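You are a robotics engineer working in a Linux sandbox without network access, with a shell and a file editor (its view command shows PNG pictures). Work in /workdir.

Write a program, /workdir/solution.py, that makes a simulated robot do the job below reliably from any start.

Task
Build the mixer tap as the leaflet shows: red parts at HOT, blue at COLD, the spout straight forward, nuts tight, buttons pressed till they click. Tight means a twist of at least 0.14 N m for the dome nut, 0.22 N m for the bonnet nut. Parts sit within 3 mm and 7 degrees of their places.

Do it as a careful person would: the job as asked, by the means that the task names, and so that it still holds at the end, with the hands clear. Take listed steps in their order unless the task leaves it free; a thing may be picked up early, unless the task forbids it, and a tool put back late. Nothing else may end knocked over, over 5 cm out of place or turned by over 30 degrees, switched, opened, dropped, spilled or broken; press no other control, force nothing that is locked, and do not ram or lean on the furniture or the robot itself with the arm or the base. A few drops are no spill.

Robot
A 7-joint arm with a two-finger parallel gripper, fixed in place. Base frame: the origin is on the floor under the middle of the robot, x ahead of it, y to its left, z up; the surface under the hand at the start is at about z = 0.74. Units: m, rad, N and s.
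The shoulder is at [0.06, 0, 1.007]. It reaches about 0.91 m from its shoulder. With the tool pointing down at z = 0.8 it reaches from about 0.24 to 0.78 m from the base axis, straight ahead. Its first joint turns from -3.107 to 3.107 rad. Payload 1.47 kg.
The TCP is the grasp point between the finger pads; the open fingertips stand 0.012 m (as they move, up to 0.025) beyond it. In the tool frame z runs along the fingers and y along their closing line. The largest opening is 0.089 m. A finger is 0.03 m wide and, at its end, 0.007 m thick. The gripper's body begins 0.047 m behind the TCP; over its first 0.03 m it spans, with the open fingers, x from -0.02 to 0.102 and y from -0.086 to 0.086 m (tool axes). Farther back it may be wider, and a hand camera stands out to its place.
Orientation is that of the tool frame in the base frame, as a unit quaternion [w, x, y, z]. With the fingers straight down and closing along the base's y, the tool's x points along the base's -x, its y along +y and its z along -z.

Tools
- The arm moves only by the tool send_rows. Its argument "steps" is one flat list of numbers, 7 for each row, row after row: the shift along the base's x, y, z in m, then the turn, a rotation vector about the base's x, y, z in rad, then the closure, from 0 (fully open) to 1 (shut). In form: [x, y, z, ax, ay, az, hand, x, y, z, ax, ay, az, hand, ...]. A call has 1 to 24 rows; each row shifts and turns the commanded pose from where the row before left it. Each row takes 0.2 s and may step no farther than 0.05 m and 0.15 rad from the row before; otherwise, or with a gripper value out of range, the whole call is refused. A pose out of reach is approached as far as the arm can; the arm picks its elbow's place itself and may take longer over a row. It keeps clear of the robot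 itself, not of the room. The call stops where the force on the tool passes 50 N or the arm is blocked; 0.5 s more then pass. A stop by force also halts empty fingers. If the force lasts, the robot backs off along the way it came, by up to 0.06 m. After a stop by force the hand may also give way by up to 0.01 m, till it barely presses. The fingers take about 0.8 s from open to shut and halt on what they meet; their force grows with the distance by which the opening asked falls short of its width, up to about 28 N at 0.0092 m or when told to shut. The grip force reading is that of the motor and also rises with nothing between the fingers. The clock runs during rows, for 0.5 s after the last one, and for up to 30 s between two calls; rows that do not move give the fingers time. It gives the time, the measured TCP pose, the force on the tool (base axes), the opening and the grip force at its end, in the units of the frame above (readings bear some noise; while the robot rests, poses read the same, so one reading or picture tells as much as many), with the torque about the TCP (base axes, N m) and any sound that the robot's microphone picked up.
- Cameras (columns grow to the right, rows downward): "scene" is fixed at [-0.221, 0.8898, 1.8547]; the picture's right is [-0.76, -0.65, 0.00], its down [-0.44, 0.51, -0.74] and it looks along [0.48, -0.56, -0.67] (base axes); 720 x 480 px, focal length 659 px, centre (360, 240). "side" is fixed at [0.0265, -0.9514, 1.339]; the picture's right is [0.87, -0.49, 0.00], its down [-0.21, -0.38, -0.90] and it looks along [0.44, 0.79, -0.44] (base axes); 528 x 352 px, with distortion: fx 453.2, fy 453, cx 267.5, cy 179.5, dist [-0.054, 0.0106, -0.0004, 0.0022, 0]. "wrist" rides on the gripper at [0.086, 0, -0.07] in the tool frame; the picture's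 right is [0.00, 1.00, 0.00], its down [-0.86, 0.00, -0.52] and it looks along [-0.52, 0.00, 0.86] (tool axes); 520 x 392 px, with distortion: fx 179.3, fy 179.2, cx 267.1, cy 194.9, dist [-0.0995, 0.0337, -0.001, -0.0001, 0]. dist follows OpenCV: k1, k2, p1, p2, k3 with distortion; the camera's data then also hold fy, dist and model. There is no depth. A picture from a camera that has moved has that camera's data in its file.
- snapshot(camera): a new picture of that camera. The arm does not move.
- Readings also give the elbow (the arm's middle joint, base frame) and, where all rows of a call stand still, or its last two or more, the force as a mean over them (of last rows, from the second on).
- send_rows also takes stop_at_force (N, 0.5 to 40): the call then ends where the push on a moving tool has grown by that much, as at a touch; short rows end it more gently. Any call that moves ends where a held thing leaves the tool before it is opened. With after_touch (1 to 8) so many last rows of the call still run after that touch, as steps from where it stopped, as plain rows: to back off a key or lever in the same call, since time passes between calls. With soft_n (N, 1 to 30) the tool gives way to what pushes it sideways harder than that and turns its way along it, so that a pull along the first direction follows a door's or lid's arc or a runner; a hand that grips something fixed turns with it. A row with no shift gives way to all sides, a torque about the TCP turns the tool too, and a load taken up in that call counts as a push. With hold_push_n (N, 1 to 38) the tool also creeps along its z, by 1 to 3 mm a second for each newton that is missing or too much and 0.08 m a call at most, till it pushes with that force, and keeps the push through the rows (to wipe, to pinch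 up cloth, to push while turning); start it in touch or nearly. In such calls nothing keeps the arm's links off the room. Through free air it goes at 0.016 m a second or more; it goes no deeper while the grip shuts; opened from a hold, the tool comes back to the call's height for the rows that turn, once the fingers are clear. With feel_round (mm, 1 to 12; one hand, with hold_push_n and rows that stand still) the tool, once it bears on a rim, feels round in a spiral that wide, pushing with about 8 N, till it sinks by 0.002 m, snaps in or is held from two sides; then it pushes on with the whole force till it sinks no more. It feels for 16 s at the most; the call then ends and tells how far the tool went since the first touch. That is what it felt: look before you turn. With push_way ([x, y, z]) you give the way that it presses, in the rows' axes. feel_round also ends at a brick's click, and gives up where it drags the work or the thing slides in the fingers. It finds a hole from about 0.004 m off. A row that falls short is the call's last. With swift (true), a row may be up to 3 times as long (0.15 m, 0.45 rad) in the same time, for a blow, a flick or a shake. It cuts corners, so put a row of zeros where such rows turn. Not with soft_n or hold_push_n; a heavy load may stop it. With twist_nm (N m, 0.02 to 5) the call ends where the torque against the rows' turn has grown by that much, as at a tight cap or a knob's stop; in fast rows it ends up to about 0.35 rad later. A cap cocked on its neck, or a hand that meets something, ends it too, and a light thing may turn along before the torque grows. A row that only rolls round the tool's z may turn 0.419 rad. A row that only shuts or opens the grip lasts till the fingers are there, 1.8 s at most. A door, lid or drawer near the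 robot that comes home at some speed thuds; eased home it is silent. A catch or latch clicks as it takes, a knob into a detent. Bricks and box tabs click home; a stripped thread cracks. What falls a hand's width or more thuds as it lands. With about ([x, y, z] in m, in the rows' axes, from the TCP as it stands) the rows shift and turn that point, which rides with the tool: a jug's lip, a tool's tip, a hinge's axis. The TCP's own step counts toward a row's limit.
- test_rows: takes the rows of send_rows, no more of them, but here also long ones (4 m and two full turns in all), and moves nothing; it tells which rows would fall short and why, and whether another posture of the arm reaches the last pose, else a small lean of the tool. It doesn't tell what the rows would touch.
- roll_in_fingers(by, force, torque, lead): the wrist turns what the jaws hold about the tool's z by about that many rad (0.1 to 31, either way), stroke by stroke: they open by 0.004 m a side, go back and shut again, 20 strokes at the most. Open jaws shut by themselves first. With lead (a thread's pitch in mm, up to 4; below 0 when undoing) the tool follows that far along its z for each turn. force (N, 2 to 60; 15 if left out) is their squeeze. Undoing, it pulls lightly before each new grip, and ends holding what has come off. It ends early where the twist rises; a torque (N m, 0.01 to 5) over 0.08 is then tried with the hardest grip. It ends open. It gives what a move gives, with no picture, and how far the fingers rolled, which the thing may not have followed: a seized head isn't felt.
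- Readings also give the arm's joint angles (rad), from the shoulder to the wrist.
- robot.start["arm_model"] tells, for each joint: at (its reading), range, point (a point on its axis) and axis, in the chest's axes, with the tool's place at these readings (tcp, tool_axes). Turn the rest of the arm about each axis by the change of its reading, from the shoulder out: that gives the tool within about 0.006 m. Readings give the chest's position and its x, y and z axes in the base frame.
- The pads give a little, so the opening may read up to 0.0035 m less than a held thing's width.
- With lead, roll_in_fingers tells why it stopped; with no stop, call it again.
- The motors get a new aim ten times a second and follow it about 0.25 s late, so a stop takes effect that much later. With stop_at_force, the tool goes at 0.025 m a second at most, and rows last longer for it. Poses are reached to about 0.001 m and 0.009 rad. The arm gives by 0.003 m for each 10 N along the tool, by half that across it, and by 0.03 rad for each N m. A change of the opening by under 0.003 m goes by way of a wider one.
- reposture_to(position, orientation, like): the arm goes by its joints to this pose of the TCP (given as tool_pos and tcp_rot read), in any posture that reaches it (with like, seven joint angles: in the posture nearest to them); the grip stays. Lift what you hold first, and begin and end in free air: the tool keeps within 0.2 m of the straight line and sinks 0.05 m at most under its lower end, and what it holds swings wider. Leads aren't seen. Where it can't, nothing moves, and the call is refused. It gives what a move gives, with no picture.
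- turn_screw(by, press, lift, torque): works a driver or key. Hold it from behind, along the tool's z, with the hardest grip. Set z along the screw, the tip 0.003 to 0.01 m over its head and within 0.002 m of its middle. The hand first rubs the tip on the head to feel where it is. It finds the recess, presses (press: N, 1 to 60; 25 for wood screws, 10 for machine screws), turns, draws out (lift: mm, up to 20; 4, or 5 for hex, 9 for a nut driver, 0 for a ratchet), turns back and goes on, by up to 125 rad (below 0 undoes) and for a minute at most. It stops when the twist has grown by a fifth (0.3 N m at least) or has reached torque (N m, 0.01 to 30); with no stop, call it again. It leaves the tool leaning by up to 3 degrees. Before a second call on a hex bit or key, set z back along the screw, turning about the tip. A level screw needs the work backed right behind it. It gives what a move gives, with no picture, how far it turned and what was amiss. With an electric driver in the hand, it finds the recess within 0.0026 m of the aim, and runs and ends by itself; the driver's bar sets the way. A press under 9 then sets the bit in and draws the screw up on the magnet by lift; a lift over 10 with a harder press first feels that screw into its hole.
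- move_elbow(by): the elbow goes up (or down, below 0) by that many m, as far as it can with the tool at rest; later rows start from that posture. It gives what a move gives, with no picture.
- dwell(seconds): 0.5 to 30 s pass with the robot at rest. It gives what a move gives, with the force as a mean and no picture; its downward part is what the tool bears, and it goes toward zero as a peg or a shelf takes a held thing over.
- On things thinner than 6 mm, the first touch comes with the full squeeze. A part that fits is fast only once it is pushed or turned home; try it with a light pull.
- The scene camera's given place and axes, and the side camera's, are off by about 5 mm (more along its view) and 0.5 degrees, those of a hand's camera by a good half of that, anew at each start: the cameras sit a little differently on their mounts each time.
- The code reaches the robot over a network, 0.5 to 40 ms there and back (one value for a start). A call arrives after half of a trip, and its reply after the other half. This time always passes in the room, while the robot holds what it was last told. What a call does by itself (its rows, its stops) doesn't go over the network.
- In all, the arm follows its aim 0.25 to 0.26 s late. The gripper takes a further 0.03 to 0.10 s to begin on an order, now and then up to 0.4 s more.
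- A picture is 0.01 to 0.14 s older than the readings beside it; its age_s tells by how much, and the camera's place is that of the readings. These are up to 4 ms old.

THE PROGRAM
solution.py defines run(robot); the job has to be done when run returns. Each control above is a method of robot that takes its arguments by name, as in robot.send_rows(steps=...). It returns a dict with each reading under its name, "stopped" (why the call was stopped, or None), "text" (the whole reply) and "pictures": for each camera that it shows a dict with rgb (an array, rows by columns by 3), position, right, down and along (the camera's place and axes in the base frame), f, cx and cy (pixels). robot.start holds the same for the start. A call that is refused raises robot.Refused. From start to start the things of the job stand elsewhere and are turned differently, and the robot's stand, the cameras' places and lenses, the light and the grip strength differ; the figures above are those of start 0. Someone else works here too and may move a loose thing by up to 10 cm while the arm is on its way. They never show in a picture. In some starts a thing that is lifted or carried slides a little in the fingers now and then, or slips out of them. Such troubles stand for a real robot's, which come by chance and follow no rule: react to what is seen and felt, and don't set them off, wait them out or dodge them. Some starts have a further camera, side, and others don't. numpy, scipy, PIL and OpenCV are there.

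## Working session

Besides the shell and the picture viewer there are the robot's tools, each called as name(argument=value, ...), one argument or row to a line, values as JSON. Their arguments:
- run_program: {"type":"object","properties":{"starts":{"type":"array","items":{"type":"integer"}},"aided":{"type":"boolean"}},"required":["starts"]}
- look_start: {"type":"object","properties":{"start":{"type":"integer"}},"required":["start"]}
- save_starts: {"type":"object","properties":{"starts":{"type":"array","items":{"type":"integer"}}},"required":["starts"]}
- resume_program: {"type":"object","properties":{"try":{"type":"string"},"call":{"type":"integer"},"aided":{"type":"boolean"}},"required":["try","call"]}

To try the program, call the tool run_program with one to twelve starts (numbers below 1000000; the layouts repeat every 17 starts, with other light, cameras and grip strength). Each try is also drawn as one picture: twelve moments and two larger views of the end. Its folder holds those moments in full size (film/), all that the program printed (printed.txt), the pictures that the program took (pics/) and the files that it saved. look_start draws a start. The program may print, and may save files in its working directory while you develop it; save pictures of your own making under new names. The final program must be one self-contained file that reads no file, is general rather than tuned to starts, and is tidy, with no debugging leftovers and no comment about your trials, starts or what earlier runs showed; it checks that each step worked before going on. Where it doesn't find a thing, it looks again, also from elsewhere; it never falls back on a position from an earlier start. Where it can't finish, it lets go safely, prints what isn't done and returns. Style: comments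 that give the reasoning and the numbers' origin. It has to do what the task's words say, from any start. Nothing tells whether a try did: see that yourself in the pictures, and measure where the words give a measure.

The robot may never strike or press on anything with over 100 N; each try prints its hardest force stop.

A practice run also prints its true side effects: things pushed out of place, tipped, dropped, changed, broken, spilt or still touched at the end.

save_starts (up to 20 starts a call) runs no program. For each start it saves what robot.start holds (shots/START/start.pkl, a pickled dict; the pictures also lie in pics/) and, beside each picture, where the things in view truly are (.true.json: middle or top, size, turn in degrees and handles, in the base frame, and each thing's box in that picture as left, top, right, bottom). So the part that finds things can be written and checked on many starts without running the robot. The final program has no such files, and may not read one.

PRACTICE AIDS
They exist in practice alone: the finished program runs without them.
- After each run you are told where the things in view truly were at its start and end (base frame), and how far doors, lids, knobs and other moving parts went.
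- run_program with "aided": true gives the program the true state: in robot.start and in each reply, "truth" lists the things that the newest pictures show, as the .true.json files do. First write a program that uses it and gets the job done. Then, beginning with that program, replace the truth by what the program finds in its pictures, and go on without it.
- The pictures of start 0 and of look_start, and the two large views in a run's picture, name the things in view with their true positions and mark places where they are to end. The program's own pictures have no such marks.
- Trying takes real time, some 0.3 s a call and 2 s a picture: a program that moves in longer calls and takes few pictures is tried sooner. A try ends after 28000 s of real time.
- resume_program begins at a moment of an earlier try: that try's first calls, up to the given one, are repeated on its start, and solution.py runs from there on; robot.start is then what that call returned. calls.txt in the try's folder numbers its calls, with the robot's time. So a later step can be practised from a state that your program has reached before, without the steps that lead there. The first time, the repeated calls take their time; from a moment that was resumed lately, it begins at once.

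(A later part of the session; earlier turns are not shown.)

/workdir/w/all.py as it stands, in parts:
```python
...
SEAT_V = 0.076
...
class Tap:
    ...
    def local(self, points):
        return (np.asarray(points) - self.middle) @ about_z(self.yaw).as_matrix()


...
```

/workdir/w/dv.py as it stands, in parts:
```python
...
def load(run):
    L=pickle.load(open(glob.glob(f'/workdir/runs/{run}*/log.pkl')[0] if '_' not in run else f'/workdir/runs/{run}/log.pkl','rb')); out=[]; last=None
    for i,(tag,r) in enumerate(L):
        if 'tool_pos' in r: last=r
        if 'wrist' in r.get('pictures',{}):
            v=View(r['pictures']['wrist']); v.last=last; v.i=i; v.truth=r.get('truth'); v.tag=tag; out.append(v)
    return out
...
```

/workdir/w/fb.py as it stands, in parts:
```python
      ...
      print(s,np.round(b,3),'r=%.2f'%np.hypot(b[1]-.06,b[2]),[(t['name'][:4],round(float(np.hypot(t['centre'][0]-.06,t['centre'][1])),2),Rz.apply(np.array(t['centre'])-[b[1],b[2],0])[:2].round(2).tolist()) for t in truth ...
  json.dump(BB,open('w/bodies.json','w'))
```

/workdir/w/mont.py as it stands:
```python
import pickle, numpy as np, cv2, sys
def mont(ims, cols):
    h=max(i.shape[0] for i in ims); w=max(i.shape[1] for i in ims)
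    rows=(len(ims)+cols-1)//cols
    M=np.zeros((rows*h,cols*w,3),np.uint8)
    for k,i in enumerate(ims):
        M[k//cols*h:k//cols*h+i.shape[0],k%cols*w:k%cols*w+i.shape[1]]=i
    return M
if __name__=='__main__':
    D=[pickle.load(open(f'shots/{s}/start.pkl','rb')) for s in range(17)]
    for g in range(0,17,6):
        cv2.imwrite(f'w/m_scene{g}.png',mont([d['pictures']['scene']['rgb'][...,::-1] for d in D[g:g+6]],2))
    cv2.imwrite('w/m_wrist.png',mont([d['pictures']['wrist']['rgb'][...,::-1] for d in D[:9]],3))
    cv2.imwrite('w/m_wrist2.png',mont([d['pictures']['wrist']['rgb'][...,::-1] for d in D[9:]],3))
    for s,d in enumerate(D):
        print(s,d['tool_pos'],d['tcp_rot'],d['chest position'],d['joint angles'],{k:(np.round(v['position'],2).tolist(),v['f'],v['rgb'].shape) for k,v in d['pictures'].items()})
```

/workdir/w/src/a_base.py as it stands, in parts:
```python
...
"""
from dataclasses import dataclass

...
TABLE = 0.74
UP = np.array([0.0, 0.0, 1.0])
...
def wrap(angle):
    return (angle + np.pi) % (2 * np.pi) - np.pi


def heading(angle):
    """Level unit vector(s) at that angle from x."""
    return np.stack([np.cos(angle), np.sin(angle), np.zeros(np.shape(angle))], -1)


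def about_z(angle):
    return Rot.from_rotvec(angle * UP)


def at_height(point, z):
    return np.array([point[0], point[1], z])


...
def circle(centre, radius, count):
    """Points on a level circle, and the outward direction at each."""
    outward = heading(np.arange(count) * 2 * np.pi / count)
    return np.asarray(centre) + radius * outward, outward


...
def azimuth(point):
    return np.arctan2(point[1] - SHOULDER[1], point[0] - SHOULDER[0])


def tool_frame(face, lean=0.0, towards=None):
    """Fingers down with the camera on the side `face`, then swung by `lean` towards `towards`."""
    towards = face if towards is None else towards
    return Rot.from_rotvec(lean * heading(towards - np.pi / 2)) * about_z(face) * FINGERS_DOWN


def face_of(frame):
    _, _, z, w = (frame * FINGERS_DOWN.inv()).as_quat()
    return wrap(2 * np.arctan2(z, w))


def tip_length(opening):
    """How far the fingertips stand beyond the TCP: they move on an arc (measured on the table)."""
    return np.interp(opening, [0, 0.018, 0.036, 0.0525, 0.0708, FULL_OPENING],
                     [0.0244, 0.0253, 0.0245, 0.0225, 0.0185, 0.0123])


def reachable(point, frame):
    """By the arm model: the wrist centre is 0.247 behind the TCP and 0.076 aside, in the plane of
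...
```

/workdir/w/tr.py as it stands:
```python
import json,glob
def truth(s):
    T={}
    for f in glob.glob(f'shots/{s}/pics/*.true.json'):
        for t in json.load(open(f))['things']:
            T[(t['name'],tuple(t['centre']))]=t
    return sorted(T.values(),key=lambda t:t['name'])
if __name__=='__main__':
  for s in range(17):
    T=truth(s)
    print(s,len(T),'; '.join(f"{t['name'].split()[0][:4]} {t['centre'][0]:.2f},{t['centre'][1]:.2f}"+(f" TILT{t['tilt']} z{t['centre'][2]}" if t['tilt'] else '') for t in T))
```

View /workdir/w/t.png

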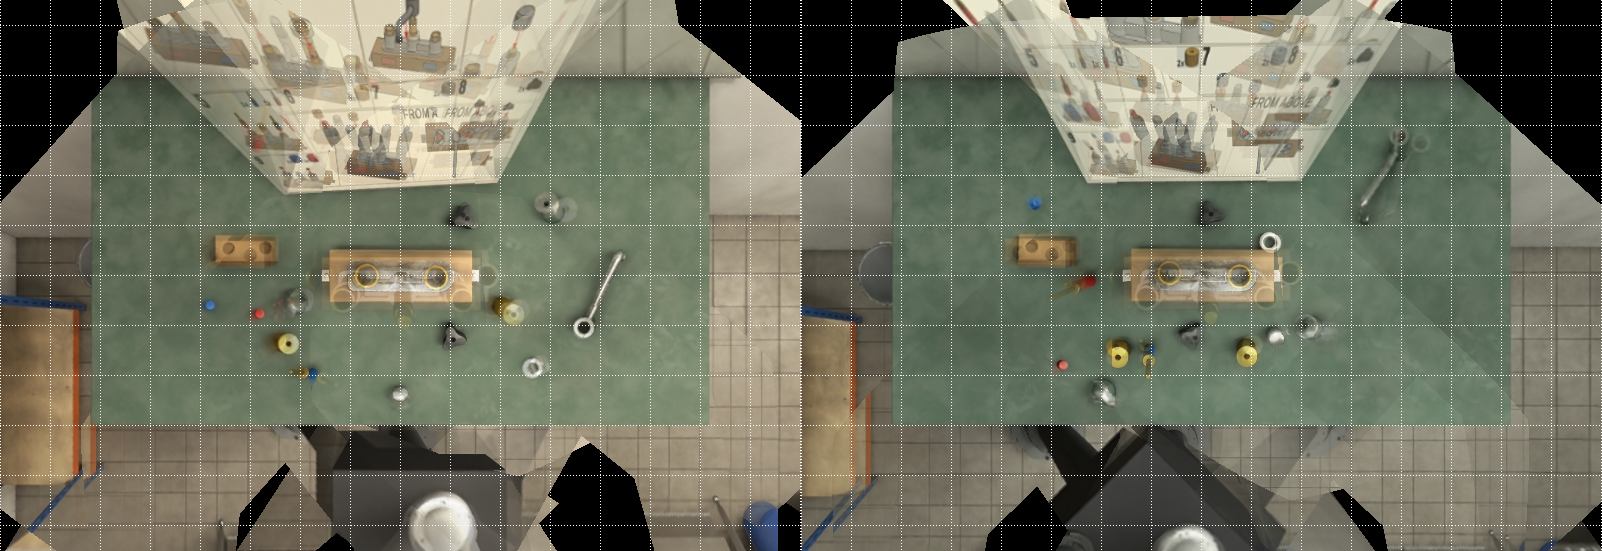

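```bash
cd /workdir/w/src; cat > c_parts.py <<'EOF'
# ---------------------------------------------------------------------------------------------
# The parts, and the room that they and the hand take
# ---------------------------------------------------------------------------------------------

@dataclass(frozen=True)
class Kind:
    """Sizes are from calibrated pictures, the heights on the tap from touch."""
    name: str
    radius: float
    height: float
    width: float    # between the pads when it is held
    tips: float     # height of the fingertips over its foot when it is held
    catch: float    # its foot goes no lower than this on the tap unless it is well centred
    rest: float     # where its foot comes to rest on the tap (a nut: on the start of its thread)
    push: float     # enough to slide it on, too little to cock it in the fingers
    colour: str = ""

    def __str__(self):
        return f"{self.colour} {self.name}".strip()


STEM_TOP = 0.882
RING = Kind("bearing ring", 0.0185, 0.010, 0.037, 0.002, 0.859, 0.816, 3)
SPOUT = Kind("spout", 0.0183, 0.034, 0.014, 0.016, 0.859, 0.826, 5)
DOME = Kind("dome nut", 0.016, 0.021, 0.032, 0.006, 0.872, 0.8696, 4)
CARTRIDGES = [Kind("cartridge", 0.0108, 0.074, 0.008, 0.050, 0.833, 0.808, 5, colour)
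              for colour in ("red", "blue")]
BONNET = Kind("bonnet nut", 0.0194, 0.026, 0.0385, 0.008, 0.833, 0.8284, 5)
BELL = Kind("bell cover", 0.0245, 0.030, 0.049, 0.008, 0.850, 0.824, 5)
HANDLE = Kind("handle", 0.0255, 0.020, 0.0427, 0.004, STEM_TOP, 0.854, 9)
BUTTONS = [Kind("button", 0.009, 0.012, 0.018, 0.003, STEM_TOP, 0.8745, 6, colour)
           for colour in ("red", "blue")]

CARTRIDGE_BODY = 0.0375   # the coloured part; above it is the stem
STEM_RADIUS = 0.004
SPOUT_LENGTH = 0.161      # from the hub's axis to the far side of the nozzle
SPOUT_HOLD = 0.040        # held on its tube, near its centre of mass: by the hub it swings down
TUBE_HEIGHT = 0.025       # of the tube's middle there
# One pad lies on a wing's tip and the other across the two other wings, so the hole is off centre.
HANDLE_OFFSET = 0.0042


@dataclass(eq=False)
class Part:
    """`foot` is the middle of its underside. Its own z is its axis, its x the tube or a wing."""
    kind: Kind
    foot: np.ndarray
    frame: Rot

    @property
    def axis(self):
        return self.frame.apply(UP)

    @property
    def yaw(self):
        return np.arctan2(*self.frame.apply([1, 0, 0])[1::-1])

    @property
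    def upright(self):
        return self.axis[2] > 0.9

    @property
    def lying(self):
        return abs(self.axis[2]) < 0.5

    def point(self, local):
        return self.foot + self.frame.apply(local)

    def moved(self, shift, turn):
        return Part(self.kind, shift + turn.apply(self.foot), turn * self.frame)

    def solids(self):
        kind, middle = self.kind, self.point([0, 0, self.kind.height / 2])
        if self.lying:
            return [solid(middle, np.arctan2(*self.axis[1::-1]), (kind.height / 2, kind.radius),
                          middle[2] + kind.radius)]
        found = [solid(middle, 0, (0, 0), middle[2] + kind.height / 2, rounded=kind.radius)]
        if kind is SPOUT:   # the tube rises to 0.047; fingers fit under it once it is on the tap
            found += [solid(self.point([x, 0, 0]), self.yaw, (half, 0), self.foot[2] + top, 0.009,
                            self.foot[2] - 0.002) for x, half, top in ((0.03, 0.02, 0.035), (0.1, 0.052, 0.047))]
        return found

    def skin(self):
        """Points on its outside, for when it is carried."""
        kind = self.kind
        top = CARTRIDGE_BODY if kind in CARTRIDGES else kind.height
        points = [circle((0, 0, z), kind.radius, 10)[0] for z in (0, top)] + [[[0, 0, kind.height]]]
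        if kind is SPOUT:
            points += [[[x, y, 0] for x in np.linspace(0.03, SPOUT_LENGTH, 10) for y in (-0.008, 0.008)]]
        return self.point(np.vstack(points))


def standing(kind, foot, yaw=0.0):
    return Part(kind, np.array(foot, float), about_z(yaw))


def laid(kind, middle, towards):
    """A part on its side on the table, its top pointing `towards`."""
    foot = at_height(middle, TABLE + kind.radius) - kind.height / 2 * heading(towards)
    return Part(kind, foot, about_z(towards) * Rot.from_euler("y", np.pi / 2))


def solid(middle, yaw, half, top, rounded=0.0, bottom=-1.0, slope=0.0):
    """An upright box with rounded corners; its top may rise along `yaw`."""
    return (middle[0], middle[1], yaw, *half, rounded, top, bottom, slope)


def clearance(points, solids):
    """The least distance from any of the points to any of the solids."""
    points = np.reshape(points, (-1, 3))
    least, low, high = 1.0, points.min(0), points.max(0)
    for x, y, yaw, half_u, half_v, rounded, top, bottom, slope in solids:
        span = np.hypot(half_u, half_v) + rounded + 0.03
        if x + span < low[0] or x - span > high[0] or y + span < low[1] or y - span > high[1]:
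            continue
        dx, dy = points[:, 0] - x, points[:, 1] - y
        u, v = dx * np.cos(yaw) + dy * np.sin(yaw), dy * np.cos(yaw) - dx * np.sin(yaw)
        aside = np.hypot(np.maximum(abs(u) - half_u, 0), np.maximum(abs(v) - half_v, 0)) - rounded
        over = np.maximum((points[:, 2] - top - slope * u) / np.hypot(1, slope), bottom - points[:, 2])
        apart = np.maximum(aside, over) if rounded else np.where(aside > 0, np.maximum(aside, over), over)
        least = min(least, apart.min())
    return least


@lru_cache(None)
def hand_skin(opening):
    """Points on the outside of fingers, gripper, camera and wrist, in the tool frame."""
    tip, pad = tip_length(opening), opening / 2
    # A finger thickens towards its joints: (thickness, from, to) behind its tip.
    finger = ((0.008, 0, 0.02), (0.012, 0.02, 0.04), (0.025, 0.04, 0.052), (0.036, 0.052, 0.065),
              (0.042, 0.065, 0.11))
    boxes = [((-0.015, 0.015), (side * pad, side * (pad + thick)), (tip - to, tip - start))
             for thick, start, to in finger for side in (-1, 1)]
    boxes += [((-0.02, 0.02), (-0.045, 0.045), (-0.077, -0.047)),
              ((-0.038, 0.038), (-0.045, 0.045), (-0.13, -0.077)),
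              ((0.062, 0.105), (-0.019, 0.019), (-0.13, -0.047)),
              ((-0.065, 0.06), (-0.05, 0.05), (-0.3, -0.13))]
    points = []
    for box in boxes:
        spacing = 0.01 if box[2][1] > -0.1 else 0.03
        counts = [int(np.ceil(abs(b - a) / spacing)) + 1 for a, b in box]
        cells = np.argwhere(np.ones(counts)) / (np.array(counts) - 1)
        on_edge = np.isin(cells, (0, 1)).sum(1) + (cells[:, 2] == 1) >= 2
        points.append(np.array(box)[:, 0] + cells[on_edge] * np.diff(box).T)
    return np.vstack(points)


@dataclass
class Grasp:
    """A pose of the tool at a part, and how wide the fingers are to close and to come in."""
    part: Part
    point: np.ndarray
    frame: Rot
    width: float

    @property
    def opening(self):
        return self.width + 0.014

    @property
    def lean(self):
        return np.arccos(np.clip(-self.frame.apply(UP)[2], -1, 1))

    def backed(self, by):
        return self.point - by * self.frame.apply(UP)

    def carried_to(self, part):
        """The same hold with the part standing elsewhere."""
        turn = part.frame * self.part.frame.inv()
        return Grasp(part, part.foot + turn.apply(self.point - self.part.foot), turn * self.frame,
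                     self.width)

    def in_tool(self):
        back = self.frame.inv()
        return self.part.moved(-back.apply(self.point), back)

    def room(self, solids):
        """The open hand's clearance there and on its way in; below 0 if the arm can't get there."""
        if not (reachable(self.point, self.frame) and reachable(self.backed(HOVER), self.frame)):
            return -1.0
        skin = self.frame.apply(hand_skin(self.opening))
        if (self.point + skin)[:, 2].min() < TABLE - 0.002:
            return -1.0
        return clearance([self.backed(by) + skin for by in (0, HOVER / 3, HOVER / 1.5, HOVER)], solids)


HOVER = 0.09   # from this far back the camera sees the whole part over the fingertips


def pinch(part, where, width, face, lean):
    """Takes a part with the fingertips' lowest corner at the height of `where`. The more the tool
    leans, the nearer to that corner the part is held, so that the pads still cover it."""
    frame = tool_frame(face, lean)
    on_pad = -0.012 * np.clip(lean / 0.7, -1, 1)
    lift = (0.015 - abs(on_pad)) * abs(np.sin(lean))
    return Grasp(part, where + lift * UP - frame.apply([on_pad, 0, tip_length(width)]), frame, width)


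def grasps(part, lean):
    """All ways to take the part with that lean."""
    kind = part.kind
    faces = np.radians(np.arange(0, 360, 10))
    if part.lying:
        towards = np.arctan2(*part.axis[1::-1])
        along = 0.7 * CARTRIDGE_BODY if kind in CARTRIDGES else kind.height / 2
        where = at_height(part.point([0, 0, along]), TABLE + max(kind.radius - 0.008, 0.002))
        return [pinch(part, where, 2 * kind.radius, towards + turn, lean) for turn in (np.pi, 0)]
    if kind is SPOUT:
        found, tube = [], heading(part.yaw)
        along = tool_frame(azimuth(part.foot), lean).apply(UP)
        for side in (1, -1):
            closing = side * np.cross(tube, along) / np.linalg.norm(np.cross(tube, along))
            frame = Rot.from_matrix(np.column_stack([np.cross(closing, along), closing, along]))
            behind = tip_length(kind.width) - (TUBE_HEIGHT - kind.tips)
            found.append(Grasp(part, part.point([SPOUT_HOLD, 0, TUBE_HEIGHT]) - behind * along, frame,
                               kind.width))
        return found
    where = at_height(part.foot, min(part.foot[2], part.point([0, 0, kind.height])[2]) + kind.tips)
    if kind is HANDLE:
        return [pinch(part, where + HANDLE_OFFSET * heading(wing), kind.width, wing + turn, lean)
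                for wing in part.yaw + np.radians([0, 120, 240]) for turn in (np.pi / 2, -np.pi / 2)]
    return [pinch(part, where, kind.width, face, lean) for face in faces]


ENOUGH_ROOM = 0.004   # pose and picture errors together stay well under this
AMPLE_ROOM = 0.015


def best_grasp(candidates, solids):
    """The candidate with the most room, up to what is ample, and then with the least roll."""
    rated = [(min(room, AMPLE_ROOM) - 0.002 * abs(wrap(azimuth(g.point) - face_of(g.frame))), i)
             for i, g in enumerate(candidates) if (room := g.room(solids)) >= ENOUGH_ROOM]
    return candidates[max(rated)[1]] if rated else None


LEAFLET_HALF = 0.21
LEAFLET_SLOPE = 1.68   # it leans back by 31 degrees
TABLE_U, TABLE_V = (-0.30, 0.40), 0.62   # the table's edges in the tap's axes; behind it is a wall


def tap_solids(tap):
    found = [solid(tap.middle, tap.yaw, half, top) for half, top in
             (((0.045, 0.135), 0.78), ((0.012, 0.158), 0.747), ((0.026, 0.102), 0.792),
              ((0.019, 0.095), 0.817))]
    found += [solid(tap.point(0, v, 0), 0, (0, 0), top, radius) for v, top, radius in
              ((-SEAT_V, 0.833, 0.018), (0, 0.872, 0.011), (SEAT_V, 0.833, 0.018))]
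    return found + [solid(tap.point(TABLE_U[1] + 0.1, 0, 0), tap.yaw, (0.1, 1.0), 2.0)]


def leaflet_solid(foot, yaw):
    """The leaflet and its stand, from the middle of its lower edge."""
    return solid(foot + 0.1 * heading(yaw), yaw, (0.1, LEAFLET_HALF), TABLE + 0.1 * LEAFLET_SLOPE,
                 slope=LEAFLET_SLOPE)


EOF
sed -i 's/^from dataclasses import dataclass/from dataclasses import dataclass\nfrom functools import lru_cache/' a_base.py
cd ..; cat > t2.py <<'EOF'
from dv import *
import os,time; os.chdir('/workdir')
from tr import truth
def from_truth(t):
    n=t['name']; c=np.array(t['centre']); y=np.radians(t['yaw'])
    if 'spout' in n: return standing(SPOUT,at_height(c+.0712*heading(y+np.pi/2),.74),y-np.pi/2)
    if 'handle' in n: return standing(HANDLE,at_height(c-.005*heading(y),.74),y)
    k={'bear':RING,'dome':DOME,'valv':CARTRIDGES[0],'bonn':BONNET,'bell':BELL,'inde':BUTTONS[0]}[n[:4]]
    if t['tilt']>45: return laid(k,c,np.radians(112))
    return standing(k,at_height(c,.74))
order=[RING,SPOUT,DOME,CARTRIDGES[0],BONNET,BELL,HANDLE,BUTTONS[0]]
if __name__=='__main__':
  print(len(hand_skin(.05)))
  B=json.load(open('w/bodies.json'))
  for s in range(17):
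    b=(B[s] if isinstance(B,list) else B[str(s)])[-3:]; tap=Tap(at_height(b,0),round(b[2]/(np.pi/4))*np.pi/4)
    if s==1: tap.middle=np.array([.4737,.3746,0])
    P=sorted([from_truth(t) for t in truth(s) if 'leaf' not in t['name'] and 'block' not in t['name']],key=lambda p:order.index(p.kind))
    fixed=tap_solids(tap)+[leaflet_solid(tap.point(.16,.01,0),tap.yaw),solid(tap.point(.045,.305,0),tap.yaw,(.025,.06),.762)]
    done=[]; o=[]; t0=time.time()
    for i,p in enumerate(P):
        So=fixed+done+[x for q in P[i+1:] for x in q.solids()]
        r=max(g.room(So) for g in grasps(p,0))
        if r<.008:
            u,v,_=tap.local(p.foot)
            r0=max(g.room(fixed+[x for q in P if q is not p for x in q.solids()]) for g in grasps(p,0))
            o.append(f"{p.kind.name[:4]}({u:.2f},{v:.2f}) {r*1e3:.0f}/{r0*1e3:.0f} "+' '.join('%.0f'%(1e3*max(g.room(So) for g in grasps(p,l))) for l in (.3,.6,.8,1.))) 
        k=p.kind
        for v in ((0,) if k in (RING,SPOUT,DOME) else (-SEAT_V,SEAT_V)): done+=standing(k,tap.point(0,v,k.rest if k is not DOME else .861),tap.yaw+np.pi).solids()
    print(s,len(P),'%.1f'%(time.time()-t0),' | '.join(o).replace('-1000','X'))
EOF
python3 t2.py
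```

```text
720
0 13 0.4 bonn(-0.18,0.05) 5/63 10 15 16 25 | bell(0.16,-0.48) X/X 172 179 204 223 | butt(0.17,0.39) X/X 72 52 36 23
1 13 0.4 spou(0.25,-0.39) X/X X X 99 77 | hand(-0.11,0.02) -9/18 -7 -8 -5 3 | hand(0.12,-0.02) 7/9 5 7 -9 -9 | butt(0.14,0.33) X/X 41 31 23 16
2 13 0.6 dome(-0.18,-0.05) 6/41 10 17 18 41 | bell(-0.09,0.01) -8/8 -8 -6 -7 -2
3 13 0.3 cart(0.26,0.28) X/X X 11 17 28 | hand(0.11,-0.13) 6/6 11 9 9 6
4 13 0.5 spou(0.06,-0.24) X/X 53 36 24 12 | bell(-0.19,-0.02) -4/55 4 13 14 29 | bell(-0.19,-0.39) X/X 57 48 50 52 | hand(-0.10,-0.01) -9/23 -8 -8 -8 -7
5 13 0.3 cart(0.13,0.32) X/X 42 44 42 39 | hand(0.08,-0.40) X/X 171 170 170 305
6 13 0.4 hand(0.11,-0.08) 7/7 11 4 2 -7 | hand(0.21,-0.27) X/X X -18 -11 -7 | butt(0.11,0.26) X/X 21 16 15 6 | butt(0.14,0.39) X/X X 36 28 16
7 13 0.5 dome(-0.15,-0.03) -7/40 -2 -1 -0 15 | bonn(-0.18,0.04) 4/44 8 15 15 37
8 13 0.5 bonn(-0.09,0.03) -6/10 -8 -7 2 8 | butt(0.11,0.44) X/X 50 38 36 269
9 13 0.7 bear(0.09,-0.02) 7/7 7 0 -2 -15 | spou(0.09,-0.42) X/X 101 73 55 34 | cart(-0.15,-0.02) -7/33 1 2 6 5 | cart(-0.10,0.01) -8/33 -3 1 1 4 | hand(-0.08,-0.09) 0/0 1 11 13 18
10 13 0.3 spou(0.05,-0.48) X/X 110 83 66 46 | cart(0.23,0.24) X/X X X -35 -33
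11 13 0.6 bonn(-0.13,-0.01) -8/25 -7 -6 -6 7 | butt(-0.01,0.17) 6/6 3 8 11 13 | butt(0.22,0.26) X/X X -16 6 10
12 13 0.5 bonn(-0.11,-0.05) -3/22 -8 -3 11 21 | bell(0.08,-0.47) X/X 260 272 291 309 | hand(0.09,-0.06) 6/6 -2 -23 -23 -38
13 13 0.3 
14 13 0.3 
15 13 0.5 bear(-0.04,0.24) X/X 18 4 2 -6 | spou(0.02,-0.51) X/X 83 64 50 26 | dome(-0.12,0.00) -8/30 -7 -2 -5 -5 | butt(-0.10,0.33) X/X 38 31 31 30
16 13 0.5 bonn(-0.08,0.07) -8/5 -3 2 4 8
```

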